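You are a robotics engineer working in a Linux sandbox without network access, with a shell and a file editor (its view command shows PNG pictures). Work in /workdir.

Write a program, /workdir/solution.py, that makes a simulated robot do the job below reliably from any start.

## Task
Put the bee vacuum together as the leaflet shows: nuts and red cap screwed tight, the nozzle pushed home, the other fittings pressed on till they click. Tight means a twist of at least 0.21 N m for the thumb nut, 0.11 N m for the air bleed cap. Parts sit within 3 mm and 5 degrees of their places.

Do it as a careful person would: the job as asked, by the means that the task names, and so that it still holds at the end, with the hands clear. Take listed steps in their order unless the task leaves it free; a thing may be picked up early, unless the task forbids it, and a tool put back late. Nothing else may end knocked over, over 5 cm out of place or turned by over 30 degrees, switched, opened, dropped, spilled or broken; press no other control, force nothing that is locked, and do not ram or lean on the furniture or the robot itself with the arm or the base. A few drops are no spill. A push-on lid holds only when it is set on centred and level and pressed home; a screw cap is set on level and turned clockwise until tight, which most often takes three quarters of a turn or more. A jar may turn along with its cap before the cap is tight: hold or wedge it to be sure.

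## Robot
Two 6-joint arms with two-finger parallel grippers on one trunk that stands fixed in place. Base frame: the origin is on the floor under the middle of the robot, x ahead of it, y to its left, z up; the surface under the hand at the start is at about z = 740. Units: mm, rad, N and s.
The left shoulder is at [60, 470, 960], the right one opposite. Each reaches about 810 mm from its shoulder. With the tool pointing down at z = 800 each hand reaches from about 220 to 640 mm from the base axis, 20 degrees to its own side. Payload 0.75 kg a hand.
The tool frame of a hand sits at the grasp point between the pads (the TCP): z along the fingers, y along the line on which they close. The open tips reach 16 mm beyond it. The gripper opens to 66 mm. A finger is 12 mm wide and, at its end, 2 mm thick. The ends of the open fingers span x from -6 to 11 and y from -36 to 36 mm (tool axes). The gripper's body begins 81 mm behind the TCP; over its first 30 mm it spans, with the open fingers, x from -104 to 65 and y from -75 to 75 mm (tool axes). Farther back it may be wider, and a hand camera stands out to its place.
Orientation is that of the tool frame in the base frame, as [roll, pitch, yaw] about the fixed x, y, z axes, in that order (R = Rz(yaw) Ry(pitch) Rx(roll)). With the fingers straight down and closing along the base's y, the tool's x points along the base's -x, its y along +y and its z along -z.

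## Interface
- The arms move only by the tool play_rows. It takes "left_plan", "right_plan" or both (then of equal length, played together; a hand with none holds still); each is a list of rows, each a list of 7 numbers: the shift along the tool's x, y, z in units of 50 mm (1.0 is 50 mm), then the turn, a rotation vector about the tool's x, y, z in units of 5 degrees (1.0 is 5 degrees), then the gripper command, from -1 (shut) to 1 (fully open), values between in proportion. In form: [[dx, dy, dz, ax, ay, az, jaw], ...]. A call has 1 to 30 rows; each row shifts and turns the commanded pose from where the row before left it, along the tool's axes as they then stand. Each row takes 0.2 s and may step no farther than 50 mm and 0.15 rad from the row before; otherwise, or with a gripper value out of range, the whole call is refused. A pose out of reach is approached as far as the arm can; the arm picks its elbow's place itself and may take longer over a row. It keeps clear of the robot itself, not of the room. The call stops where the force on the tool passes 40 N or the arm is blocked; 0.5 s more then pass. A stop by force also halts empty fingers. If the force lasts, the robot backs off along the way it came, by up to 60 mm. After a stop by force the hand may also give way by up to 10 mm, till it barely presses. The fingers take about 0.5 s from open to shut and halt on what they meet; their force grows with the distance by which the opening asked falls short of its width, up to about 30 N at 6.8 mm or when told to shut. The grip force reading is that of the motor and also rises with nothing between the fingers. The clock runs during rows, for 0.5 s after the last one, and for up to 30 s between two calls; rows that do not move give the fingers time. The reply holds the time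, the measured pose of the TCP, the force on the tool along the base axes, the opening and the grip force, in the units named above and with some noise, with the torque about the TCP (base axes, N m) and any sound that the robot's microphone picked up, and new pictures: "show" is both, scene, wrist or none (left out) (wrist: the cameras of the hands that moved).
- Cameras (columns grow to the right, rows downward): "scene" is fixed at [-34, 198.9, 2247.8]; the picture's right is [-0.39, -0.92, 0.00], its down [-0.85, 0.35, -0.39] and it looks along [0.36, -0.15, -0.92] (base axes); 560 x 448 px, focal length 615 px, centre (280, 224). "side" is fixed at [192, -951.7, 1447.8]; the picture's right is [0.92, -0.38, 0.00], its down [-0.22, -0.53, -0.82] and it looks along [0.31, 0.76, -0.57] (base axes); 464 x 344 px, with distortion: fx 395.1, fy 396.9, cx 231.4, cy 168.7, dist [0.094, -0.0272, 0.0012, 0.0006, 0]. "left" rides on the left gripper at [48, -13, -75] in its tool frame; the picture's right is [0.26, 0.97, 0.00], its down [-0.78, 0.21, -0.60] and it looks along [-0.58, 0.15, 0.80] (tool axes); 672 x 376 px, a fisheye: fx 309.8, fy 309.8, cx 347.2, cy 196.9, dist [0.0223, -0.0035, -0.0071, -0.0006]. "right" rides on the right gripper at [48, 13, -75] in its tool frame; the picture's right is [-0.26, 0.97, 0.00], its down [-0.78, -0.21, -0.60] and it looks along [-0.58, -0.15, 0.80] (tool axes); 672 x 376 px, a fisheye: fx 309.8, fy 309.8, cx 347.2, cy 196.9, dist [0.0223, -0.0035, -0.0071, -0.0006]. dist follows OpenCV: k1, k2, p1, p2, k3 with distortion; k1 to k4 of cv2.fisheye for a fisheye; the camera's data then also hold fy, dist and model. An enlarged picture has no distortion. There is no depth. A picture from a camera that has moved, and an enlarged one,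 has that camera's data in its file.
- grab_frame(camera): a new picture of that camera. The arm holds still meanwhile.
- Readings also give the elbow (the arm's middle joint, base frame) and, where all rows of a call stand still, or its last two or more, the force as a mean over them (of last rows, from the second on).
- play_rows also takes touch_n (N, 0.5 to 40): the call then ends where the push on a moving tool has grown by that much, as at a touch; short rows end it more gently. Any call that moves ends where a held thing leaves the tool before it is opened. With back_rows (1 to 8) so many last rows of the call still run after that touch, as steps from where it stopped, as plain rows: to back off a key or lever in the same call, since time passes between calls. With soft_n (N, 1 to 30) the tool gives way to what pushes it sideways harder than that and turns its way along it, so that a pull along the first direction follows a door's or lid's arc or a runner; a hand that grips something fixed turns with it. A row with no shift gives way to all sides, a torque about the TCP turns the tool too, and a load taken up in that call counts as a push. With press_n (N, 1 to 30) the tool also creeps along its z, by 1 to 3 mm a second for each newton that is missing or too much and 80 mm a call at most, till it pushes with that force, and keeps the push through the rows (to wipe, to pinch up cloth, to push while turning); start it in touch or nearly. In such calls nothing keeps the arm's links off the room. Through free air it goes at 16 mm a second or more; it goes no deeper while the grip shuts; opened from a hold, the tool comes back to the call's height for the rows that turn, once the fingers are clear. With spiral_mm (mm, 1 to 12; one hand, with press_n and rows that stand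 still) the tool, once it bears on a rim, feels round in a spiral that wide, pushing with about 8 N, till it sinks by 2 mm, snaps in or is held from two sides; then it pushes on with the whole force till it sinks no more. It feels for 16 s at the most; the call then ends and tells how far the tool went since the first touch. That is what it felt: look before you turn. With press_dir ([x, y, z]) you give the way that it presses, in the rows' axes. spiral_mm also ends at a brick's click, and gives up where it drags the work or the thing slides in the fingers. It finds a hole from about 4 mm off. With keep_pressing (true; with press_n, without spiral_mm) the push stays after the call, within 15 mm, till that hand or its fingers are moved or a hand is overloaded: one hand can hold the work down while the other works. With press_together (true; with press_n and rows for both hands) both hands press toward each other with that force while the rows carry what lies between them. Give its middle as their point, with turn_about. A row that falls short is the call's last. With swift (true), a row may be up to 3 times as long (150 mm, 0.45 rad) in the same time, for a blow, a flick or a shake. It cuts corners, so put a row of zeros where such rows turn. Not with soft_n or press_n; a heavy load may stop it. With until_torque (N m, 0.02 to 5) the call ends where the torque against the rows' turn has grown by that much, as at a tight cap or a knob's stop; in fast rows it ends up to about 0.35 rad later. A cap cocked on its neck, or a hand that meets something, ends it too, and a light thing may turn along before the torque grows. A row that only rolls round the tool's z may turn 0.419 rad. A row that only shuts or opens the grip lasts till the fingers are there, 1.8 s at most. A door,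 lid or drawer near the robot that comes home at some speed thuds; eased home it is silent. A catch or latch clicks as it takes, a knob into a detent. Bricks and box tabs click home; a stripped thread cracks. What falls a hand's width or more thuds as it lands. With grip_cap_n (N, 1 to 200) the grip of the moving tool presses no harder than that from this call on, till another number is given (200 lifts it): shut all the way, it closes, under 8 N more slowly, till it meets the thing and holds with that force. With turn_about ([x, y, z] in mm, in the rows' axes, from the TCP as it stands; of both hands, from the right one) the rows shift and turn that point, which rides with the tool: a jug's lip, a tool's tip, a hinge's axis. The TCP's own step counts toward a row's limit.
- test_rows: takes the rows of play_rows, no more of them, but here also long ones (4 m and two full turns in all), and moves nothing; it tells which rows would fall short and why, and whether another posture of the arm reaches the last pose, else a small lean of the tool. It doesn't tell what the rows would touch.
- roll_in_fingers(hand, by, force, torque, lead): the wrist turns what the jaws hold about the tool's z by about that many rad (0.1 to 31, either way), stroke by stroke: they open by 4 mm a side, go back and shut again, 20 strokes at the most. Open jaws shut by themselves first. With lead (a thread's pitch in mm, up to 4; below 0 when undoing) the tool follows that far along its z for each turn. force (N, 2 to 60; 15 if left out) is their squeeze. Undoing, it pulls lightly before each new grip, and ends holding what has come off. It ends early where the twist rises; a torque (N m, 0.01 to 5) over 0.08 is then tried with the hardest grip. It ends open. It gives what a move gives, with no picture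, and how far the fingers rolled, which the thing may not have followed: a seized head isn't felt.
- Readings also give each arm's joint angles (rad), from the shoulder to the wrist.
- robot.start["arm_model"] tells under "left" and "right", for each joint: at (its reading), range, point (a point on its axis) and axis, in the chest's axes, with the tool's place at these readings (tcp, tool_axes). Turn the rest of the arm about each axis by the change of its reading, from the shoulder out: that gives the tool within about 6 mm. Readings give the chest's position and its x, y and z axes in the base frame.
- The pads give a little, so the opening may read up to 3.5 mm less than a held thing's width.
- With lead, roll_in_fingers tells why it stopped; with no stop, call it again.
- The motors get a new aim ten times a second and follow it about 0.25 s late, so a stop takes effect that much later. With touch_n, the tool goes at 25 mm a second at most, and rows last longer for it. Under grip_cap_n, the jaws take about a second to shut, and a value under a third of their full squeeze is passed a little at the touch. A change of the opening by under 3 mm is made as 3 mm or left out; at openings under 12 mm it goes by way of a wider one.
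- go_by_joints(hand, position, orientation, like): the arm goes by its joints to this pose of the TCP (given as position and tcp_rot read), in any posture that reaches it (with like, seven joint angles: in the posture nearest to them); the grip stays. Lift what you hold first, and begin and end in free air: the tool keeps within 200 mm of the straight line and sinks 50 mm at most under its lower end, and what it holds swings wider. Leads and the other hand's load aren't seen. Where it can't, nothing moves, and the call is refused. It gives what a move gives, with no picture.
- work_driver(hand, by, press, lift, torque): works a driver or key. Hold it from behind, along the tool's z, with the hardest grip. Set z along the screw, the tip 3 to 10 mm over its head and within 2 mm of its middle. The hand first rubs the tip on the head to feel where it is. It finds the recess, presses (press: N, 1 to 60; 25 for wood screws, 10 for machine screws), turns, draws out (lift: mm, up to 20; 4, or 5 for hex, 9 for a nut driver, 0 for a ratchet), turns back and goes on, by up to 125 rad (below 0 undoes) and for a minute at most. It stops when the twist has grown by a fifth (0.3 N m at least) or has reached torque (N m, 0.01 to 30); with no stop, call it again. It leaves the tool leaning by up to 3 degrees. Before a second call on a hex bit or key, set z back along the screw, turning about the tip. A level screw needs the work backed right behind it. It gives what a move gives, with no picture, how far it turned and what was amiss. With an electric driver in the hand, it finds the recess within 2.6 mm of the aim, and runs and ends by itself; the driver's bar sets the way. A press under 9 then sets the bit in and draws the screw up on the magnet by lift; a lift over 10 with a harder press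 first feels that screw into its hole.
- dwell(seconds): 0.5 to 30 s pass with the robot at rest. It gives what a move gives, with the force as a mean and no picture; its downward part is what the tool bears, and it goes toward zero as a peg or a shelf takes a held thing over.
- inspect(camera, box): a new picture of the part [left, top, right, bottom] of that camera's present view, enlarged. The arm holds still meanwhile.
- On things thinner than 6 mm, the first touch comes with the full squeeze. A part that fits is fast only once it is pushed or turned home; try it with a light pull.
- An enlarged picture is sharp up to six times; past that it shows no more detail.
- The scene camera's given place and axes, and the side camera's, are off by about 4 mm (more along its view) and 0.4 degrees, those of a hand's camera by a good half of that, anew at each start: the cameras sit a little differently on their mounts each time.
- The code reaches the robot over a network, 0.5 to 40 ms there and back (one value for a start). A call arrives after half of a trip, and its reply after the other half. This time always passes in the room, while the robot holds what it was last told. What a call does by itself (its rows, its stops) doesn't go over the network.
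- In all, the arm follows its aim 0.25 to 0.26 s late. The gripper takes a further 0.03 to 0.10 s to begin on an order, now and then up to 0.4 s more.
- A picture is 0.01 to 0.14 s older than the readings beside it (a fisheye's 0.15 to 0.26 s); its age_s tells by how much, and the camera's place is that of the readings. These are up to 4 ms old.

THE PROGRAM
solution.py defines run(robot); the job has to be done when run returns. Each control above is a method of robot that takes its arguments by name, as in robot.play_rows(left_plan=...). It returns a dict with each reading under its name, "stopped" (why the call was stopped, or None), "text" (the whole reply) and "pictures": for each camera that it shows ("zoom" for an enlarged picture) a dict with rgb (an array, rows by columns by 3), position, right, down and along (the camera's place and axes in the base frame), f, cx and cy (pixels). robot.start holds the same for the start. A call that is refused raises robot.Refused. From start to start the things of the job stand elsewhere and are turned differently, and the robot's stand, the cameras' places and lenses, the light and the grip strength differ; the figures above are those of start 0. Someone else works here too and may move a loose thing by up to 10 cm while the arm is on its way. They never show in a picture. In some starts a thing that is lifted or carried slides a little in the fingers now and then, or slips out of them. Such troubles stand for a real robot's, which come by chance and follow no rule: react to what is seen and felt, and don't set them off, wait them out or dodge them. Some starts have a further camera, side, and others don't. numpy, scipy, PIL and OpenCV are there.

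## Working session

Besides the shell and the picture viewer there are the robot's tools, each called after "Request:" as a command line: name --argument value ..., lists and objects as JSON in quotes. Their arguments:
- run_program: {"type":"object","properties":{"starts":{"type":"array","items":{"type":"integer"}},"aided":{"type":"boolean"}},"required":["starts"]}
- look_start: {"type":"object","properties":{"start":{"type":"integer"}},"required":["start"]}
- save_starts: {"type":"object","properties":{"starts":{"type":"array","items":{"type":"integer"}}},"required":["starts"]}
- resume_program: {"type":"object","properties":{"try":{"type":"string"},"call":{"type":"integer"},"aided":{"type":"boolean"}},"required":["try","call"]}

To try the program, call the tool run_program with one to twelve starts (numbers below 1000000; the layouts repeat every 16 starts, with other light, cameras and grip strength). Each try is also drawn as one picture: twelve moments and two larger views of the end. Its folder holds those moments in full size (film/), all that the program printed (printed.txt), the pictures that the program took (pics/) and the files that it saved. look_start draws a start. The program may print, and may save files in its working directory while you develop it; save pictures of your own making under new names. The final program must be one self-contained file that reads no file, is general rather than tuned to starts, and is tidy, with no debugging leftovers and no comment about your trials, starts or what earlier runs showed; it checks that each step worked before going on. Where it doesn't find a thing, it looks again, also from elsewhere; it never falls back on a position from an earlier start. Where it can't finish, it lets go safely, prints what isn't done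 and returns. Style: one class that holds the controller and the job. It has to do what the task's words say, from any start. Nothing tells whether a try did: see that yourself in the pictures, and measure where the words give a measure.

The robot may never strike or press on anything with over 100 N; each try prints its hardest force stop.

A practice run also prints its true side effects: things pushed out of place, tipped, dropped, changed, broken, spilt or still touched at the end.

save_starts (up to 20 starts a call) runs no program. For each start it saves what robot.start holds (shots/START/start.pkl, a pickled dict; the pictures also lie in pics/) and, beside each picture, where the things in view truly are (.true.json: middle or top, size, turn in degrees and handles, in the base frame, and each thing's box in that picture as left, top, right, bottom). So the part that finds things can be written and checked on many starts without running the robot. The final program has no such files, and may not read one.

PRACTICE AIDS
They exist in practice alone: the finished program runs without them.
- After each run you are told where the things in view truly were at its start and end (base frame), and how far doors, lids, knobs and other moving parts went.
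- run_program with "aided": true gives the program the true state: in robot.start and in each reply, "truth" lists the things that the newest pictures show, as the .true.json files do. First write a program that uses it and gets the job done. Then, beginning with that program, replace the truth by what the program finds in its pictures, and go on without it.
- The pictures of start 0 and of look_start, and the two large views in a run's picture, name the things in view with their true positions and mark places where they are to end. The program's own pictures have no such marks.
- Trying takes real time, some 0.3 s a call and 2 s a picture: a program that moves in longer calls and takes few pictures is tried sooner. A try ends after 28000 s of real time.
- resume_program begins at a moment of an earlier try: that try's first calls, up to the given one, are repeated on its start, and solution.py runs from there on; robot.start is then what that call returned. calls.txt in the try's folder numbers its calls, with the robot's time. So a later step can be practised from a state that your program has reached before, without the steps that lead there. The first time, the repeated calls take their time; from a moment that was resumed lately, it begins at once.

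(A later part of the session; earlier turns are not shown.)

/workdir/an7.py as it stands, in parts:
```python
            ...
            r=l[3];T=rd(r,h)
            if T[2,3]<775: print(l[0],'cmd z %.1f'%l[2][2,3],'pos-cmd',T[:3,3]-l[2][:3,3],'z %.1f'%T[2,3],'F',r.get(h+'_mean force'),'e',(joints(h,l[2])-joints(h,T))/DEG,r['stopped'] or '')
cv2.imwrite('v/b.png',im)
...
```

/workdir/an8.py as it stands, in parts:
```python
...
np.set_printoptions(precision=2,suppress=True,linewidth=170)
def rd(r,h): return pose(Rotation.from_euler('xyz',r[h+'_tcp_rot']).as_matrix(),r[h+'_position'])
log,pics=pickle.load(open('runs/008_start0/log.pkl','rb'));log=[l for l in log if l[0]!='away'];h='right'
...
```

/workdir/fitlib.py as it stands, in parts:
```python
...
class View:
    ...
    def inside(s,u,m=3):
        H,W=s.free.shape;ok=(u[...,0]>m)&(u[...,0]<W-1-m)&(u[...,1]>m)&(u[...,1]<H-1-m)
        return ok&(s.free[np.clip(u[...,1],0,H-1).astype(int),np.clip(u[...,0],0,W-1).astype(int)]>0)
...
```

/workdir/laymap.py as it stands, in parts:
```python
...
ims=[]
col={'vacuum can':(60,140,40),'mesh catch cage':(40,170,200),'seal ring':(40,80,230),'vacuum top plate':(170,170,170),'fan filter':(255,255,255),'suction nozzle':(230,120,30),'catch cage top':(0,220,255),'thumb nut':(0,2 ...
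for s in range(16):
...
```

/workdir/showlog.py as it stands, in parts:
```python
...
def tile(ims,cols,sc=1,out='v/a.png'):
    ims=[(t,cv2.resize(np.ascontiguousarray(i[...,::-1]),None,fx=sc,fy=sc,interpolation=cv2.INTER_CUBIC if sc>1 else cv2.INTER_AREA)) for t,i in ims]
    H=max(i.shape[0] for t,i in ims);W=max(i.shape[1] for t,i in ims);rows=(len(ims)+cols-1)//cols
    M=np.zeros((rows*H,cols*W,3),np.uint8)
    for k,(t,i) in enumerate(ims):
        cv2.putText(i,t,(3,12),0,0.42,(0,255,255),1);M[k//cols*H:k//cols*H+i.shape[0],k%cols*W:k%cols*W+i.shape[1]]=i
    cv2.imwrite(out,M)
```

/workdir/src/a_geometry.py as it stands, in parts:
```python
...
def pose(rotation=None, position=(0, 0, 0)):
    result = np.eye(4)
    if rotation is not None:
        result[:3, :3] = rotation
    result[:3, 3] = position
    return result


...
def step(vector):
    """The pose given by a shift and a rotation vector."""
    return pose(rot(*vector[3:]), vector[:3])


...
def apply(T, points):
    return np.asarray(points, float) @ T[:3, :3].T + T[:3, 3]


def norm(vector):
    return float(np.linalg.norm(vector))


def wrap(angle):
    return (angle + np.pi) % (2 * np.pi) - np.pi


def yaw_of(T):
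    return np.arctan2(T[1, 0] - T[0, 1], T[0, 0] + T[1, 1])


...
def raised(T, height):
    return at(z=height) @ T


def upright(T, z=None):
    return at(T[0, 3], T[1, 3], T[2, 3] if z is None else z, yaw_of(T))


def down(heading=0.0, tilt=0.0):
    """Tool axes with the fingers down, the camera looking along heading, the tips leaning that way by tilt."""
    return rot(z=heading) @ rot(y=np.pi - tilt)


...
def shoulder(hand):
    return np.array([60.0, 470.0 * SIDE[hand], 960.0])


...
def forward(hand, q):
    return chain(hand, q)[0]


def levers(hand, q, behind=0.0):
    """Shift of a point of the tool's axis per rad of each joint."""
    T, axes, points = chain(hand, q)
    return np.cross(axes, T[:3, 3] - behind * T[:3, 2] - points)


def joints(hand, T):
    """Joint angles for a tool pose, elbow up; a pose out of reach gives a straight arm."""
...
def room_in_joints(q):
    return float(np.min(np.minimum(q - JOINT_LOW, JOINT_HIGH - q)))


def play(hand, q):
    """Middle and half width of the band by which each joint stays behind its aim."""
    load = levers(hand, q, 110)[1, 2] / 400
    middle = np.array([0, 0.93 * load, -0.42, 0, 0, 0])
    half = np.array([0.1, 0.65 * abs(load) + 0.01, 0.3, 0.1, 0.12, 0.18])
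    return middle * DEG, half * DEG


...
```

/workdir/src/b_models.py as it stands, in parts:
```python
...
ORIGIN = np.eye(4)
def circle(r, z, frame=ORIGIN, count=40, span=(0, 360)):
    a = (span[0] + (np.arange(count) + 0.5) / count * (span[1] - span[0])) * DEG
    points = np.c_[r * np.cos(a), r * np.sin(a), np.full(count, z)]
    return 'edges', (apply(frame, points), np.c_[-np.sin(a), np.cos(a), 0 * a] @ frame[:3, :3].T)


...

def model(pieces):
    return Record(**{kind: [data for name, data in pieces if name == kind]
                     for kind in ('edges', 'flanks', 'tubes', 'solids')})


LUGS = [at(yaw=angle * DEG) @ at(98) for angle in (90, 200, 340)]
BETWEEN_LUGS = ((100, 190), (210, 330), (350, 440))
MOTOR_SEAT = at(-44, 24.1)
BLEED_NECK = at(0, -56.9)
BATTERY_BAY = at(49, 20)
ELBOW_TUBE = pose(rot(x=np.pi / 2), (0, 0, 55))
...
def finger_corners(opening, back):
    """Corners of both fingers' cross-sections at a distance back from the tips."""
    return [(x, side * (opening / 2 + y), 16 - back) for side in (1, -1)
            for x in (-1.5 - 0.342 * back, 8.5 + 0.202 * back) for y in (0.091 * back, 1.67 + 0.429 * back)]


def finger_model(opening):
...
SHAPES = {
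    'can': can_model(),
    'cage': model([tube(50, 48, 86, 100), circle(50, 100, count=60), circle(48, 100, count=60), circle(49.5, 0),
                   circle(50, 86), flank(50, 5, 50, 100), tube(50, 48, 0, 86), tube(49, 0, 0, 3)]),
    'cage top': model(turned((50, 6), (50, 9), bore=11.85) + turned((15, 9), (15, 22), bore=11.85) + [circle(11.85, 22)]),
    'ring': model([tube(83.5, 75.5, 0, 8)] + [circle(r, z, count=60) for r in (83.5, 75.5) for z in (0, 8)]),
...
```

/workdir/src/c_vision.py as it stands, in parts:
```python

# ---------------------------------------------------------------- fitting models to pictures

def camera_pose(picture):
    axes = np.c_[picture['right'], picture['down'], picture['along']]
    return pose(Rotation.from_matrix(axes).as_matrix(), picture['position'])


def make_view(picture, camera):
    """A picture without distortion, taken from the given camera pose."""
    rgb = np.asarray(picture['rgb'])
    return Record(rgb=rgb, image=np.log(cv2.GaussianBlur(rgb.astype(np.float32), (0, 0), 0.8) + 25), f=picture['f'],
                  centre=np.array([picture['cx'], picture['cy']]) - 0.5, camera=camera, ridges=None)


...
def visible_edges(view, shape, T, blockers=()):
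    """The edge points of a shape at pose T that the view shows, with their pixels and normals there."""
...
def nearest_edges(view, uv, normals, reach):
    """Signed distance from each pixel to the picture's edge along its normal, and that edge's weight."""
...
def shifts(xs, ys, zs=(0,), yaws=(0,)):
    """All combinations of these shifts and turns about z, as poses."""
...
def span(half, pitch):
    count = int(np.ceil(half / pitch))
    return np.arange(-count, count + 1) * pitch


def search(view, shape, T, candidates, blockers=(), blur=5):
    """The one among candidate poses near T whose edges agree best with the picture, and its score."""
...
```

View /workdir/v/a.png

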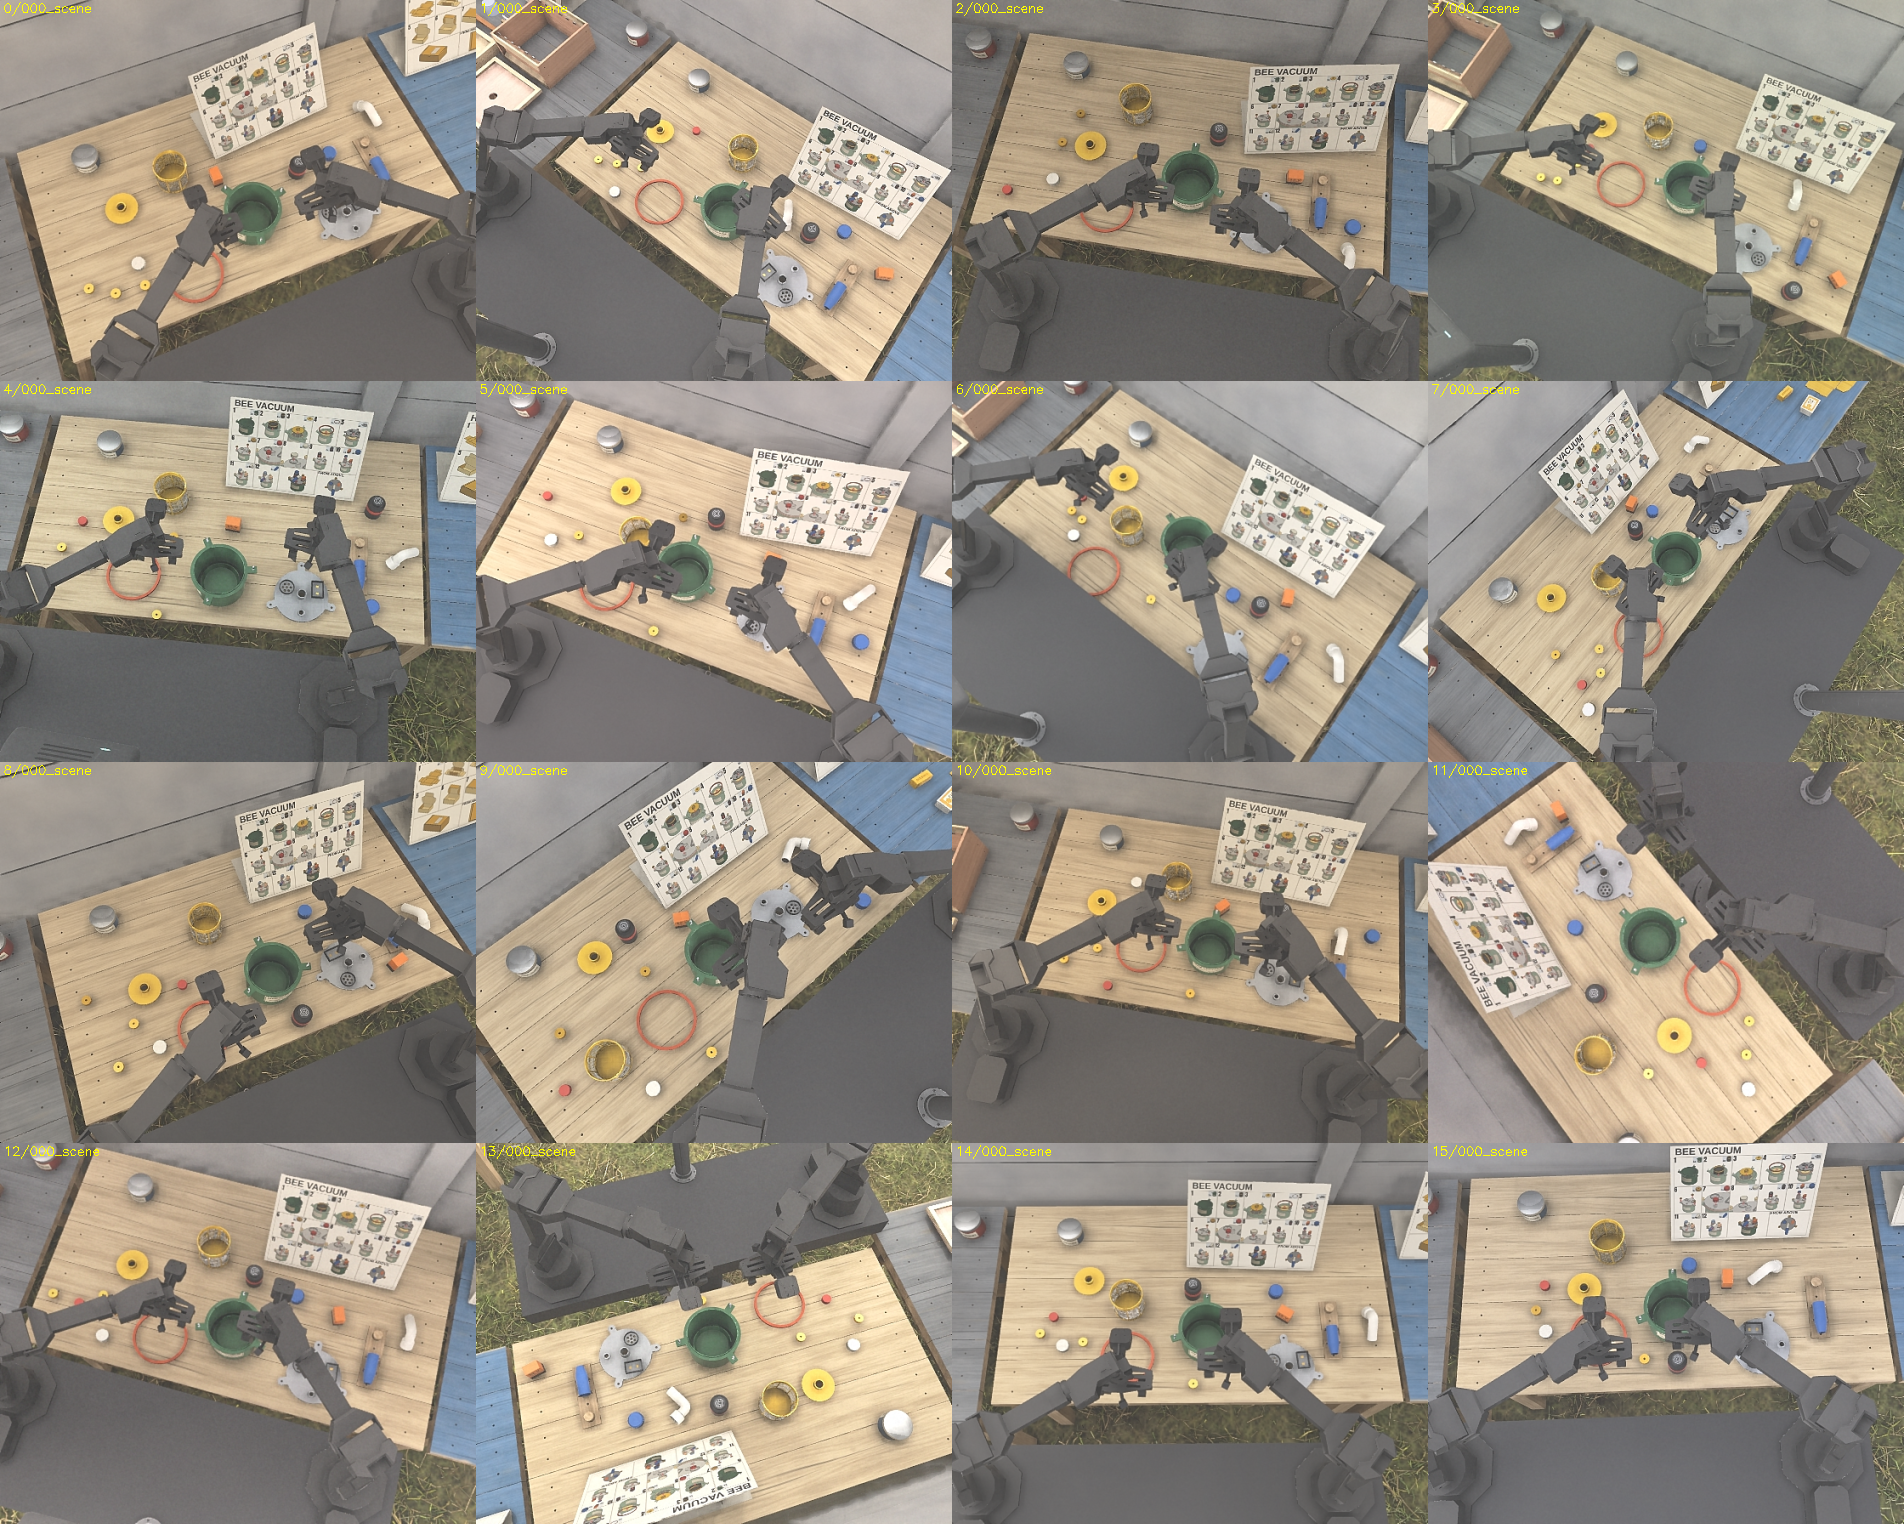

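```bash
cd /workdir; cat > src/d_space.py <<'E'


# ---------------------------------------------------------------- room for the hand

HAND_BODY = np.array(
    [(x, y, z) for x in (-35, 0, 35) for y in (-75, -38, 0, 38, 75) for z in (-81, -111)]
    + [(x, y, z) for x, z in ((-60, -105), (-100, -100), (-110, -140)) for y in (-25, 25)]
    + [(x, y, z) for x in (42, 65) for y in (-24, 0, 24) for z in (-68, -90)]
    + [(40 * np.cos(a), 40 * np.sin(a), z) for a in np.arange(6) * 60 * DEG for z in (-160, -215)], float)


def distance_to(shape, points):
    """Distance of each point from the shape's bodies, negative inside."""
    result = np.full(len(points), 1e3)
    for outer, inner, z0, z1, frame in shape.tubes:
        x, y, z = apply(frame, points).T
        r = np.hypot(x, y)
        aside = np.maximum(r - outer, inner - r if inner else -1e3)
        along = np.maximum(z0 - z, z - z1)
        result = np.minimum(result, np.where((aside > 0) & (along > 0), np.hypot(aside, along), np.maximum(aside, along)))
    for normals, limits in shape.solids:
        result = np.minimum(result, (points @ normals.T - limits).max(1))
    return result


def clearance(points, obstacles):
    """Distance of each point from the nearest of the obstacles, as far as it is under about 40 mm."""
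    result = np.full(len(points), 40.0)
    for shape, T in obstacles:
        local = apply(inv(T), points)
        near = np.all((local > shape.low - 40) & (local < shape.high + 40), axis=1)
        if near.any():
            result[near] = np.minimum(result[near], distance_to(shape, local[near]))
    return result


def hand_room(hand, T, opening, obstacles):
    """How much room the hand has at this pose, in mm; under 0 it touches something or is out of reach."""
    q = joints(hand, T)
    if room_in_joints(q) < 0.02:
        return -100.0
    fingers = apply(T, [p for back in (0, 8, 18, 30, 45, 65) for p in finger_corners(opening, back)])
    body = apply(T, HAND_BODY)
    room = clearance(np.r_[fingers, body], obstacles)
    return min(3 * room[:len(fingers)].min(), room[len(fingers):].min(), body[:, 2].min() - TABLE,
               10 + 200 * room_in_joints(q))


def strain(hand, T):
    """How far the wrist is twisted from its easy posture."""
    q = joints(hand, T)
    return abs(q[3]) + 0.5 * abs(q[5]) + 3 * max(0.0, 0.6 - q[4]) + 3 * max(0.0, 0.7 - q[2])


def between(A, B, share):
    return A @ step(share * gap(A, B))


def eased(length, pace):
    """Shares of a way of this length, row by row, with a gentle start and end."""
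    count = max(1, int(np.ceil(1.4 * length / pace + min(2.0, length / 5))))
    t = np.arange(1, count + 1) / count
    return t - 0.4 * np.sin(2 * np.pi * t) / (2 * np.pi) if count > 2 else t
E
python3 - <<'E'
import re
p='/workdir/src/b_models.py';s=open(p).read()
s=s.replace("""def model(pieces):
    return Record(**{kind: [data for name, data in pieces if name == kind]
                     for kind in ('edges', 'flanks', 'tubes', 'solids')})
""","""def model(pieces):
    shape = Record(**{kind: [data for name, data in pieces if name == kind]
                      for kind in ('edges', 'flanks', 'tubes', 'solids')})
    shape.points = np.vstack([points for points, _ in shape.edges])
    shape.low, shape.high = shape.points.min(0), shape.points.max(0)
    return shape
""");open(p,'w').write(s)
E
cat > src/f_control.py <<'E'


class BeeVacuumJob:
    """The controller of both arms and the steps of the leaflet."""

    def __init__(self, robot):
        self.robot = robot
        self.reading = robot.start
        self.things = []
        self.fixtures = []
        self.scene_shift = np.zeros(3)
        self.arms = {}
        for hand in HANDS:
            mount = inv(self.read(hand)) @ camera_pose(robot.start['pictures'][hand])
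            self.arms[hand] = Record(offset=np.zeros(6), bias=np.zeros(6), lag=np.zeros(6), aim=self.read(hand),
                                     goal=joints(hand, self.read(hand)), opening=66.0, held=None, grasp=None,
                                     given_mount=mount, mount=mount)

    # ------------------------------------------------------------ moving

    def read(self, hand):
        rotation = Rotation.from_euler('xyz', self.reading[hand + '_tcp_rot']).as_matrix()
        return pose(rotation, self.reading[hand + '_position'])

    def angles(self, hand):
        return joints(hand, self.read(hand)) + self.arms[hand].offset

    def tool(self, hand):
        return forward(hand, self.angles(hand))

    def force(self, hand):
        return np.array(self.reading.get(hand + '_mean force', self.reading[hand + '_ft_force']), float)

    def width(self, hand):
        return self.reading[hand + '_width']

    def forget_aim(self, hand):
        """After a stop or a built-in skill the robot aims at the pose that it has."""
        arm = self.arms[hand]
        arm.aim, arm.goal = self.read(hand), joints(hand, self.read(hand))
        arm.lag, arm.bias = np.array([0, 1.0, 1.0, 0, 0, 0]), np.zeros(6)

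    def follow(self, hand, path, push=None, **options):
        """Runs through true joint angles, a row each, aiming ahead by the joints' sag and play and by what a push takes."""
        arm, aims, last = self.arms[hand], [], self.arms[hand].aim
        for q in path:
            goal = np.clip(q - arm.offset, JOINT_LOW, JOINT_HIGH)
            middle, half = play(hand, goal)
            extra = np.zeros(6) if push is None else GIVE * (levers(hand, q) @ push)
            arm.lag = np.clip(arm.lag + (6 * (goal - arm.goal) + 2 * extra) / half, -1, 1)
            arm.goal = goal
            aim = forward(hand, np.clip(goal + middle + half * arm.lag + arm.bias + extra, JOINT_LOW - 0.003, JOINT_HIGH))
            way = gap(last, aim)
            count = int(max(norm(way[:3]) / 45, norm(way[3:]) / 0.14)) + 1
            aims += [between(last, aim, k / count) for k in range(1, count + 1)]
            last = aim
        for first in range(0, len(aims), 30):
            rows = []
            for aim in aims[first:first + 30]:
                way, arm.aim = gap(arm.aim, aim), aim
                rows.append([*(way[:3] / 50), *(way[3:] / (5 * DEG)), arm.opening / 33 - 1])
            self.reading = self.robot.play_rows(**{hand + '_plan': np.array(rows).tolist()}, **options)
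            if self.reading['stopped']:
                self.forget_aim(hand)
                raise RuntimeError(f"the {hand} arm was stopped: {self.reading['stopped']}")

    def goal(self, hand):
        return forward(hand, self.arms[hand].goal + self.arms[hand].offset)

    def straight(self, hand, A, B, pace):
        way = gap(A, B)
        return [joints(hand, between(A, B, share)) for share in eased(max(norm(way[:3]), 250 * norm(way[3:])), pace)]

    def glide(self, hand, T, pace=25):
        """Moves the tool along a straight line, by pace mm a row."""
        path = self.straight(hand, self.goal(hand), T, pace)
        self.follow(hand, path + path[-1:])

    def settle(self, hand, T, within=0.6, point=(0, 0, 10)):
        """Corrects the aim in free air until a point of the tool is where pose T has it; returns what is left."""
        arm, wanted = self.arms[hand], joints(hand, T)
        for attempt in range(7):
            q = self.angles(hand)
            miss = apply(T, point) - apply(self.tool(hand), point)
            left = max(norm(miss[:2]), 0.6 * abs(miss[2]), 40 * norm(gap(self.tool(hand), T)[3:]))
            if left < within * (1 + 0.1 * attempt) or attempt == 6:
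                return left
            arm.bias = np.clip(arm.bias + arm.goal + arm.offset - q, -2.5 * DEG, 2.5 * DEG)
            arm.goal = q - arm.offset
            self.follow(hand, [wanted])

    def grip(self, hand, opening, **options):
        """Opens or shuts the fingers; the arm keeps its aim."""
        self.arms[hand].opening = opening
        self.reading = self.robot.play_rows(**{hand + '_plan': [[0.0] * 6 + [opening / 33 - 1]] * 3}, **options)

    def obstacles(self, *without):
        held = [arm.held for arm in self.arms.values()]
        return self.fixtures + [(SHAPES[thing.kind], thing.T) for thing in self.things
                                if not any(thing is other for other in (*held, *without))]

    def path_room(self, hand, path):
        arm, obstacles = self.arms[hand], self.obstacles()
        points = np.r_[HAND_BODY, [p for back in (0, 25, 50) for p in finger_corners(arm.opening, back)]]
        if arm.held:
            points = np.r_[points, apply(inv(arm.grasp), SHAPES[arm.held.kind].points[::3])]
        swept = np.vstack([apply(forward(hand, np.clip(q, JOINT_LOW, JOINT_HIGH)), points) for q in path])
        return min(clearance(swept, obstacles).min(), swept[:, 2].min() - TABLE + 5)

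    def travel(self, hand, T):
        """Goes up as far as is needed, across by the joints, and down to T."""
        start, routes = self.goal(hand), []
        for height in np.arange(max(start[2, 3], T[2, 3]), 1200, 20) if min(start[2, 3], T[2, 3]) < 1180 else [1200]:
            over_start, over_end = raised(start, height - start[2, 3]), raised(T, height - T[2, 3])
            a, b = (np.clip(joints(hand, P), JOINT_LOW, JOINT_HIGH) for P in (over_start, over_end))
            length = max(1.2 * norm(over_end[:3, 3] - over_start[:3, 3]), 300 * abs(b - a).max())
            room = self.path_room(hand, [a + s * (b - a) for s in np.linspace(0, 1, 3 + int(length / 20))])
            routes.append((min(room, 22), -height, over_start, over_end, [a + s * (b - a) for s in eased(length, 42)]))
            if room > 22:
                break
        _, _, over_start, over_end, across = max(routes, key=lambda route: route[:2])
        path = self.straight(hand, start, over_start, 35) + across + self.straight(hand, over_end, T, 35)
        self.follow(hand, path + path[-1:])

    def park(self, hand):
        """Takes the arm out of the other one's way and out of the scene camera's view of the table."""
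        T = pose(down(1.2 * SIDE[hand]), (170, 740 * SIDE[hand], 1080))
        if norm(self.tool(hand)[:3, 3] - T[:3, 3]) > 40:
            self.travel(hand, T)

    def take_turn(self, hand):
        """Moves the other arm aside unless it is there already."""
        other = OTHER[hand]
        if self.tool(other)[1, 3] * SIDE[other] < 400:
            self.travel(other, pose(down(), (330, 480 * SIDE[other], 1020)))

    # ------------------------------------------------------------ looking

    def hand_picture(self, hand, box):
        picture = self.robot.inspect(camera=hand, box=[int(v) for v in box])['pictures']['zoom']
        arm = self.arms[hand]
        read = joints(hand, camera_pose(picture) @ inv(arm.given_mount))
        view = make_view(picture, forward(hand, read + arm.offset) @ arm.mount)
        view.read, view.tool = read, forward(hand, read + arm.offset)
        view.fingers = (finger_model(self.width(hand)), view.tool)
        return view

    def look(self, hand, points, margin=10):
        """An enlarged picture from the hand of the region that holds these points."""
        lens = self.robot.start['pictures'][hand]
        local = apply(inv(self.tool(hand) @ self.arms[hand].mount), points)
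        aside = np.hypot(local[:, 0], local[:, 1]) + 1e-9
        uv = lens['f'] * np.minimum(np.arctan2(aside, local[:, 2]), 0.85)[:, None] * local[:, :2] / aside[:, None]
        uv += (lens['cx'], lens['cy'])
        pad = lens['f'] * margin / np.linalg.norm(local, axis=1).mean()
        middle, half = (uv.max(0) + uv.min(0)) / 2, np.maximum((uv.max(0) - uv.min(0)) / 2 + pad, 50)
        size = np.array(lens['rgb'].shape[1::-1])
        low, high = np.clip(middle - half, (110, 0), size - (170, 60)), np.clip(middle + half, (170, 60), size - (90, 0))
        return self.hand_picture(hand, [*low, *high])

    def blockers(self, view, thing):
        """What may stand between the hand's camera and a thing."""
        result = [view.fingers]
        for other in self.things:
            if other is not thing and norm(other.T[:3, 3] - thing.T[:3, 3]) < 260:
                result.append((SHAPES[other.kind], other.T))
        return result

    def find_in(self, view, thing, within, yaw=0.0, doubt=(20, 20, 1, 0.006, 0.006, 0.2), heights=(0,)):
        """Finds a thing within so many mm of where it is thought to be."""
        shape, blockers, T = SHAPES[thing.kind], self.blockers(view, thing), thing.T
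        scale = norm(view.camera[:3, 3] - apply(T, (shape.low + shape.high) / 2)) / view.f
        pitch = max(4 * scale, within / 16)
        yaws = span(yaw, 1.5 * pitch / norm(shape.high[:2]))
        candidates = pose(None, T[:3, 3]) @ shifts(span(within, pitch), span(within, pitch), heights, yaws) @ pose(T[:3, :3])
        T, _ = search(view, shape, T, candidates, blockers, blur=int(np.clip(pitch / scale, 3, 9)) | 1)
        return fit(view, shape, T, doubt, blockers, reaches=(max(8, 1.5 * pitch / scale), 8, 5, 3, 2.5))

    def points_of(self, thing):
        return apply(thing.T, SHAPES[thing.kind].points)

    def look_at(self, hand, thing, within=12, yaw=None):
        """Looks at a thing that stands still and notes its pose. Tells whether it was seen."""
        yaw = (0.0 if PARTS[thing.kind].round else within / 100) if yaw is None else yaw
        found = self.find_in(self.look(hand, self.points_of(thing), within + 4), thing, within, yaw)
        if found.share < GOOD_SHARE or found.count < 25:
            return False
        self.move_thing(thing, at(*(found.T[:2, 3] - thing.T[:2, 3])) @ self.turned_to(thing.T, found.T))
        return True

    def turned_to(self, T, like):
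        """Pose T, turned about the vertical so that it comes nearest to the pose like."""
        return pose(rot(z=yaw_of(pose(like[:3, :3] @ T[:3, :3].T))) @ T[:3, :3], T[:3, 3])

    def move_thing(self, thing, T):
        """Notes a new pose; what is built into the can goes along with it."""
        change = T @ inv(thing.T)
        for other in self.things:
            if other is thing or (other.built and thing.built):
                other.T = change @ other.T

    # ------------------------------------------------------------ calibration

    def find_mount(self, hand):
        """Learns from the open fingertips where the hand's camera truly sits."""
        arm = self.arms[hand]
        view = self.hand_picture(hand, [187, 36, 507, 356])
        shape, moves = view.fingers[0], span(9, 1)
        T, _ = search(view, shape, view.tool, view.tool @ shifts(moves, moves, moves), blur=3)
        found = fit(view, shape, T, (5, 5, 5, 0.004, 0.004, 0.004), prior=view.tool)
        if found.share < GOOD_SHARE:
            return False
        arm.mount = inv(found.T) @ view.camera
        return True

    def viewpoint(self, hand, thing, turn, tilt, distance):
        """A pose from which the hand sees the whole thing, as near to the wished one as the arm can take."""
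        target = apply(thing.T, (0, 0, SHAPES[thing.kind].high[2] * 0.7))
        azimuth = np.arctan2(*(target - shoulder(hand))[1::-1])
        for attempt in range(8):
            R = down(azimuth + turn * 0.85 ** attempt, tilt + 0.1 * attempt)
            T = pose(R, target - R @ (48 - 0.35 * distance, 0, 0.94 * distance - 75))
            if T[2, 3] > TABLE + 130 and hand_room(hand, T, 66, self.obstacles()) > 35:
                return T
            distance += 12
        return None

    def calibrate(self):
        """Finds each joint's reading error from pictures of the large parts, taken in various postures."""
        marks = [self.thing(kind) for kind in ('can', 'plate', 'ring')]
        first, sightings = [mark.T for mark in marks], []
        for hand in HANDS:
            self.take_turn(hand)
            near = min(marks[1:], key=lambda mark: norm(mark.T[:3, 3] - shoulder(hand)))
            mounted, seen = False, 0
            for mark, turn, tilt in ((near, 0, 0), (near, 1.2, 0.15), (near, -1.2, 0.15), (marks[0], 0, 0.3),
                                     (marks[0], 0.7, 0.5), (marks[0], -0.7, 0.5), (near, 0.3, 0.6)):
                T = self.viewpoint(hand, mark, turn, tilt, 250)
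                if T is None:
                    continue
                self.travel(hand, T)
                mounted = mounted or self.find_mount(hand)
                within = (60, 35, 25)[min(seen, 2)]
                view = self.look(hand, self.points_of(mark), within)
                found = self.find_in(view, mark, within, 0 if mark.kind == 'ring' else 0.1,
                                     (30, 30, 30, 0.15, 0.15, 0.15), span(within / 2, 12))
                found = fit(view, SHAPES[mark.kind], found.T, (30, 30, 30, 0.15, 0.15, 0.15), [view.fingers])
                if mounted and found.share > GOOD_SHARE:
                    seen += 1
                    sightings.append(Record(hand=hand, read=view.read, seen=inv(view.camera) @ found.T,
                                            mark=[m.kind for m in marks].index(mark.kind), information=found.information))
                    self.solve_offsets(marks, first, sightings)
            if seen < 3:
                raise RuntimeError(f"the {hand} hand's camera could not be calibrated")
        self.scene_shift = np.mean([mark.T[:3, 3] - T[:3, 3] for mark, T in zip(marks, first)], axis=0)
        for thing in self.things:
            if not any(thing is mark for mark in marks):
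                thing.T = pose(None, self.scene_shift) @ thing.T
        self.fixtures = [(shape, pose(None, self.scene_shift) @ T) for shape, T in self.fixtures]

    def solve_offsets(self, marks, first, sightings):
        usual = np.tile([2, 0.4, 0.6, 4, 1.5, 3], 2) * DEG
        floor = np.diag(np.array([0.4, 0.4, 0.6, 0.003, 0.003, 0.003]) ** 2)
        weights = [np.linalg.cholesky(np.linalg.inv(np.linalg.inv(s.information + 1e-3 * np.eye(6)) + floor)).T
                   for s in sightings]

        def misfit(x):
            result = [x[:12] / usual, x[12:] / np.tile([10, 10, 0.05], len(marks))]
            for s, weight in zip(sightings, weights):
                offset = x[:12].reshape(2, 6)[HANDS.index(s.hand)]
                dx, dy, yaw = x[12:].reshape(-1, 3)[s.mark]
                seen = forward(s.hand, s.read + offset) @ self.arms[s.hand].mount @ s.seen
                place = at(dx, dy) @ first[s.mark] @ at(yaw=yaw)
                result.append(weight @ gap(seen, self.turned_to(place, seen) if marks[s.mark].kind == 'ring' else place))
            return np.concatenate(result)

        x = least_squares(misfit, np.zeros(12 + 3 * len(marks)), x_scale='jac').x
        solution = least_squares(misfit, x, loss='cauchy', f_scale=2.5, x_scale='jac')
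        for hand, offset in zip(HANDS, solution.x[:12].reshape(2, 6)):
            self.arms[hand].offset = offset
        for mark, T, (dx, dy, yaw) in zip(marks, first, solution.x[12:].reshape(-1, 3)):
            mark.T = at(dx, dy) @ T @ at(yaw=yaw)
        return solution.fun

    def thing(self, kind):
        return next(thing for thing in self.things if thing.kind == kind)
E
cat > src/e_parts.py <<'E'


# ---------------------------------------------------------------- what is known of each part

GOOD_SHARE = 0.5  # of a model's edges must be found in a picture


def part(pinch, width, opening, seat, round=True, wall=0.0):
    """pinch: height at which it is taken; wall: radius of the wall by which it is taken; seat: its place on the can."""
    return Record(pinch=pinch, width=width, opening=opening, seat=seat, round=round, wall=wall)


PLATE_SEAT = at(z=122)
PARTS = {
    'can': part(108, 22, 50, ORIGIN, round=False),
    'cage': part(93, 2, 30, at(z=4), wall=49),
    'cage top': part(17, 30, 52, at(z=98)),
    'ring': part(8, 8, 30, at(z=114), wall=79.5),
    'plate': part(16, 28, 46, PLATE_SEAT, round=False),
    'nut': part(12, 27.4, 48, at(z=128)),
    'cap': part(11, 28.6, 48, PLATE_SEAT @ BLEED_NECK @ at(z=6)),
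    'filter': part(13, 39, 58, PLATE_SEAT @ MOTOR_SEAT @ at(z=6)),
    'motor': part(50, 54, 66, PLATE_SEAT @ MOTOR_SEAT @ at(z=6)),
    'battery': part(38, 30, 52, PLATE_SEAT @ BATTERY_BAY @ at(z=6), round=False),
    'muffler': part(14, 44.8, 64, PLATE_SEAT @ MOTOR_SEAT @ at(z=69)),
    'elbow': part(55, 28, 50, PLATE_SEAT @ at(z=6), round=False),
    'nozzle': part(40, 34, 56, PLATE_SEAT @ at(z=6) @ ELBOW_TUBE @ at(z=50)),
}
PINCH = at(3, 0, 10)  # the point between the pads at which things are taken
E
cat > dev.py <<'E'
"""development wrapper: logging, overlays, checkpoints"""
import glob,pickle,time,os,sys,traceback,json
SRC=''.join(open(f).read() for f in sorted(glob.glob('/workdir/src/*.py')))
exec(compile(SRC,'/workdir/job.py','exec'))
np.set_printoptions(precision=2,suppress=True,linewidth=200)
NAMES={'vacuum can':'can','mesh catch cage':'cage','seal ring':'ring','vacuum top plate':'plate','fan filter':'filter','suction nozzle':'nozzle','catch cage top':'cage top','thumb nut':'nut','air bleed cap':'cap','fan motor':'motor','exhaust muffler':'muffler','battery pack':'battery','inlet elbow':'elbow'}
CENTRE={'can':(0,13.5,68),'plate':(0,13.5,13.2),'cage':(0,0,50),'cage top':(0,0,11),'ring':(0,0,4),'nut':(0,0,8),'cap':(0,0,8),'filter':(0,0,9),'motor':(0,0,37.5),'battery':(0,0,25),'muffler':(0,0,13),'nozzle':(0,0,45),'elbow':(0,-28.5,34.5)}
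def true_pose(t):
    k=NAMES[t['name']];R=rot(z=t['yaw']*DEG)
    if k=='elbow': R=R@(rot(x=t['tilt']*DEG) if t['tilt']<50 else rot(y=t['tilt']*DEG))
    if k=='nozzle': R=rot(y=-np.pi/2)
    return pose(R,t['centre'])@pose(None,-np.array(CENTRE[k]))
class Proxy:
    def __init__(s,robot): s.r=robot;s.n=0;s.start=robot.start;s.Refused=robot.Refused;s.truth={};s.note(robot.start)
    def note(s,r):
        if r.get('truth'):
            seen={}
            for t in r['truth']:
                if t['name'] in NAMES: seen.setdefault(NAMES[t['name']],[]).append(t)
            s.truth.update(seen);s.fresh=seen
    def __getattr__(s,name):
        f=getattr(s.r,name)
        def g(**k):
            r=f(**k);s.n+=1;s.note(r)
            extra=[l for l in r['text'].split('\n') if not l.startswith(('clock','left_','right_','chest','left joints','right joints','truth','picture','saved')) and l.strip()] if name not in('inspect','grab_frame') else []
            if extra: print(f'  [{s.n} {name}]',' | '.join(extra)[:400])
            return r
        return g
_fit=fit;FITS=[]
def fit(view,shape,T,doubt,blockers=(),*a,**k):
    r=_fit(view,shape,T,doubt,blockers,*a,**k);name=next((n for n,s in SHAPES.items() if s is shape),'other')
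    if not hasattr(view,'over'): view.over=view.rgb.copy();view.id=len(FITS);FITS.append(0);view.txt=[];view.fits={}
    view.fits[name]=(shape,r,blockers);im=view.rgb.copy()
    for i,(n,(sh,rr,bl)) in enumerate(view.fits.items()):
        P,u,nn=visible_edges(view,sh,rr.T,bl)
        if len(u):
            d,w=nearest_edges(view,u,nn,3)
            for p,dd,ww in zip(u,d,w): cv2.circle(im,(int(p[0]*16),int(p[1]*16)),22,(0,255,0) if abs(dd)<1.5 and ww>0 else (255,0,255),-1,cv2.LINE_AA,4)
        cv2.putText(im,'%s %.2f %d'%(n,rr.share,rr.count),(4,40+18*i),0,.6,(255,255,0),2)
    os.makedirs('ov',exist_ok=True);cv2.imwrite('ov/%03d.jpg'%view.id,im[...,::-1]);r.id=view.id
    if VERBOSE: print('    fit ov%03d %s share %.2f n %d moved'%(view.id,name,r.share,r.count),gap(T,r.T)*[1,1,1,1/DEG,1/DEG,1/DEG])
    return r
VERBOSE=0
class Dev(BeeVacuumJob):
    base=0
    def truth_survey(s):
        rng=np.random.default_rng(0);sh=np.r_[rng.normal(0,6,2),0]
        s.robot.grab_frame(camera='scene')
        for k,ts in s.robot.truth.items():
            for t in ts:
                T=pose(None,sh+np.r_[rng.normal(0,2,2),0])@true_pose(t)
                if k not in('elbow','nozzle'): T=upright(T,TABLE)
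                s.things.append(Record(kind=k,T=T,built=k=='can'))
    def compare(s,*kinds,fresh=False):
        if fresh: s.robot.grab_frame(camera='scene')
        for th in s.things:
            if (kinds and th.kind not in kinds) or th.kind not in s.robot.truth: continue
            c=apply(th.T,CENTRE[th.kind]);t=min(s.robot.truth[th.kind],key=lambda t:norm(c-t['centre']))
            print('   truth',th.kind,t['centre'],'yaw',t['yaw'],'tilt',t['tilt'],'mine-true',c-t['centre'],'' if PARTS[th.kind].round else 'dyaw %.1f'%(wrap(yaw_of(th.T)-t['yaw']*DEG)/DEG))
    def save(s,tag):
        n=s.base+s.robot.n;print(f'== checkpoint {tag}: call {n}, clock {s.reading["clock"]}')
        d={k:v for k,v in s.__dict__.items() if k not in('robot','reading')};d['reading']={k:v for k,v in s.reading.items() if k not in('pictures','truth')}
        pickle.dump((d,n,{k:v for k,v in s.robot.start.items() if k in('pictures','arm_model')},s.robot.truth),open(f'ck_{tag}.pkl','wb'))
    @classmethod
    def load(cls,robot,path):
        d,n,start,truth=pickle.load(open(path,'rb'));s=cls.__new__(cls);s.__dict__.update(d);s.base=n;s.robot=robot
        robot.start={**robot.start,**start};robot.truth={**truth,**robot.truth};return s
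E
cat > solution.py <<'E'
exec(open('/workdir/dev.py').read())
VERBOSE=1
class J(Dev):
    def solve_offsets(s,*a):
        r=super().solve_offsets(*a);s.res=r
    def settle(s,h,T,*a,**k):
        n=s.robot.n;e0=gap(T,s.tool(h));r=super().settle(h,T,*a,**k);print('settle',s.robot.n-n,'left %.2f'%r,'first',e0[:3],'end',gap(T,s.tool(h))[:3],'bias',s.arms[h].bias/DEG);return r
def run(robot):
    global VERBOSE
    s=J(Proxy(robot))
    for h in HANDS: s.park(h)
    s.truth_survey();s.calibrate();VERBOSE=0
    print(s.res[21:].reshape(-1,6))
    for h in HANDS: print(h,s.arms[h].offset/DEG,gap(s.arms[h].given_mount,s.arms[h].mount))
    s.compare('can','plate','ring');s.save('cal')
    rng=np.random.default_rng(0);h='right'
    for i in range(10):
        T=pose(down(rng.uniform(-.5,1.5),rng.choice([0,0,.4])),[rng.uniform(330,480),rng.uniform(-500,-200),930])
        s.travel(h,raised(T,40));s.glide(h,raised(T,8));s.settle(h,raised(T,8));s.glide(h,T,4);s.settle(h,T)
E
```

```text
(no output)
```

Request:
run_program --starts '[4]' --aided true

```text
start 4: the program ran to its end; ended at 217 s after 115 calls; force stops 0; side effects: none; picture: runs/009_start4/film.png
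truly, at the start (base frame, mm): vacuum can middle [392.0, -127.0, 808.0], turned -173.0 degrees; mesh catch cage middle [659.0, 71.0, 790.0], turned -175.0 degrees; seal ring middle [392.0, 157.0, 744.0], turned -83.0 degrees; vacuum top plate middle [388.0, -362.0, 753.0], turned -87.0 degrees; fan filter middle [411.0, 303.0, 749.0], turned 109.0 degrees; suction nozzle middle [450.0, -534.0, 765.0], turned -90.0 degrees; catch cage top middle [570.0, 236.0, 751.0], turned -72.0 degrees; thumb nut middle [527.0, 50.0, 748.0], turned 92.0 degrees; thumb nut middle [456.0, 396.0, 748.0], turned -51.0 degrees; thumb nut middle [268.0, 64.0, 748.0], turned -101.0 degrees; air bleed cap middle [554.0, 350.0, 748.0], turned -16.0 degrees; fan motor middle [684.0, -578.0, 777.0], turned 127.0 degrees; exhaust muffler middle [356.0, -574.0, 753.0], turned -10.0 degrees; battery pack middle [583.0, -134.0, 765.0], turned -6.0 degrees; inlet elbow middle [524.0, -667.0, 761.0], turned 33.0 degrees
truly, at the end (base frame, mm): vacuum can middle [392.0, -127.0, 808.0], turned -173.0 degrees; mesh catch cage middle [659.0, 71.0, 790.0], turned -175.0 degrees; seal ring middle [392.0, 157.0, 744.0], turned -83.0 degrees; vacuum top plate middle [388.0, -362.0, 753.0], turned -87.0 degrees; fan filter middle [411.0, 303.0, 749.0], turned 109.0 degrees; suction nozzle middle [450.0, -534.0, 765.0], turned -90.0 degrees; catch cage top middle [570.0, 236.0, 751.0], turned -72.0 degrees; thumb nut middle [527.0, 50.0, 748.0], turned 92.0 degrees; thumb nut middle [456.0, 396.0, 748.0], turned -51.0 degrees; thumb nut middle [268.0, 64.0, 748.0], turned -101.0 degrees; air bleed cap middle [554.0, 350.0, 748.0], turned -16.0 degrees; fan motor middle [684.0, -578.0, 777.0],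 turned 127.0 degrees; exhaust muffler middle [356.0, -574.0, 753.0], turned -10.0 degrees; battery pack middle [583.0, -134.0, 765.0], turned -6.0 degrees; inlet elbow middle [524.0, -667.0, 761.0], turned 33.0 degrees; bee vacuum leaflet middle [818.0, -306.0, 873.0], turned -92.0 degrees
.0, -127.0, 808.0] yaw -173.0 tilt 0 mine-true [2.36 4.04 0.  ] dyaw -0.0
   truth ring [392.0, 157.0, 744.0] yaw -83.0 tilt 0 mine-true [2.74 4.33 0.  ] 
   truth plate [388.0, -362.0, 753.0] yaw -87.0 tilt 0 mine-true [3.73 3.13 0.2 ] dyaw -0.4
== checkpoint cal: call 35, clock 104.2
settle 1 left 0.63 first [-3.52 -1.79 -5.64] end [-0.08 -0.59 -0.68] bias [ 0.13  0.38  0.79 -0.68 -0.28  0.24]
settle 2 left 0.66 first [0.42 0.99 0.33] end [0.11 0.61 0.79] bias [-0.    0.71  0.09 -0.59  0.22  0.27]
settle 1 left 0.40 first [-0.43 -3.29 -2.5 ] end [ 0.23 -0.31  0.61] bias [ 0.08  0.3   1.22 -0.14 -0.62 -0.07]
settle 6 left 1.42 first [0.42 1.14 0.39] end [0.94 0.6  2.36] bias [-0.01  0.81  0.74 -0.07 -0.16  0.13]
settle 2 left 0.50 first [-0.29 -0.33  2.37] end [0.04 0.3  0.84] bias [-0.06  0.18  1.   -0.03 -0.23 -0.15]
settle 2 left 0.60 first [ 0.89  0.18 -1.27] end [-0.61 -0.05  0.89] bias [-0.02  0.19  0.8   0.11 -0.29  0.11]
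settle 3 left 0.69 first [ 1.    1.7  -1.89] end [-0.01  0.7  -0.74] bias [-0.04  0.15  0.43 -0.2  -0.07 -0.22]
settle 1 left 0.52 first [-1.26  0.95 -3.75] end [-0.25  0.44  0.33] bias [ 0.01  0.58  0.58 -0.42  0.08  0.46]
settle 3 left 0.68 first [0.8  1.2  1.03] end [ 0.26  0.65 -0.07] bias [-0.13  0.31  0.29 -0.05 -0.06  0.01]
settle 2 left 0.38 first [-1.07 -0.56 -1.24] end [ 0.24 -0.25  0.58] bias [-0.14  0.49  0.58  0.08 -0.1  -0.2 ]
settle 5 left 0.38 first [0.93 1.2  0.5 ] end [-0.14  0.31 -0.64] bias [-0.19  0.43  0.26 -0.23  0.07 -0.11]
settle 1 left 0.12 first [-1.37 -0.16 -2.35] end [ 0.02 -0.13 -0.05] bias [-0.14  0.51  0.65 -0.34 -0.19 -0.05]
settle 1 left 0.58 first [-1.21 -1.09  0.83] end [-0.18 -0.51  0.96] bias [-0.09  0.31  0.76  0.04 -0.25 -0.45]
settle 1 left 0.27 first [-0.26  0.53 -0.58] end [0.23 0.1  0.3 ] bias [-0.09  0.39  0.77 -0.05 -0.12 -0.01]
settle 6 left 1.95 first [ 0.24 -2.22 -0.9 ] end [ 2.37 -0.22  0.84] bias [-0.07  0.42  0.35  0.38  0.05 -0.34]
settle 1 left 0.56 first [-0.74  0.06 -1.34] end [-0.32 -0.52 -0.2 ] bias [-0.03  0.47  0.6   0.2  -0.29 -0.1 ]
settle 4 left 0.69 first [-1.46  0.84 -0.09] end [-0.34 -0.55  0.14] bias [-0.1   0.34 -0.03 -0.35 -0.01  0.3 ]
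settle 5 left 0.85 first [-3.38 -1.65 -3.22] end [0.57 0.76 0.8 ] bias [-0.08  0.68  0.21 -0.12  0.02  0.17]
settle 1 left 0.57 first [-0.22  0.92 -0.74] end [-0.01  0.57  0.36] bias [-0.25  0.75  0.26  0.04  0.13 -0.23]
settle 2 left 0.48 first [-0.89  0.07  0.96] end [-0.35 -0.3   0.64] bias [-0.01  0.39  0.46 -0.09  0.11  0.08]
```

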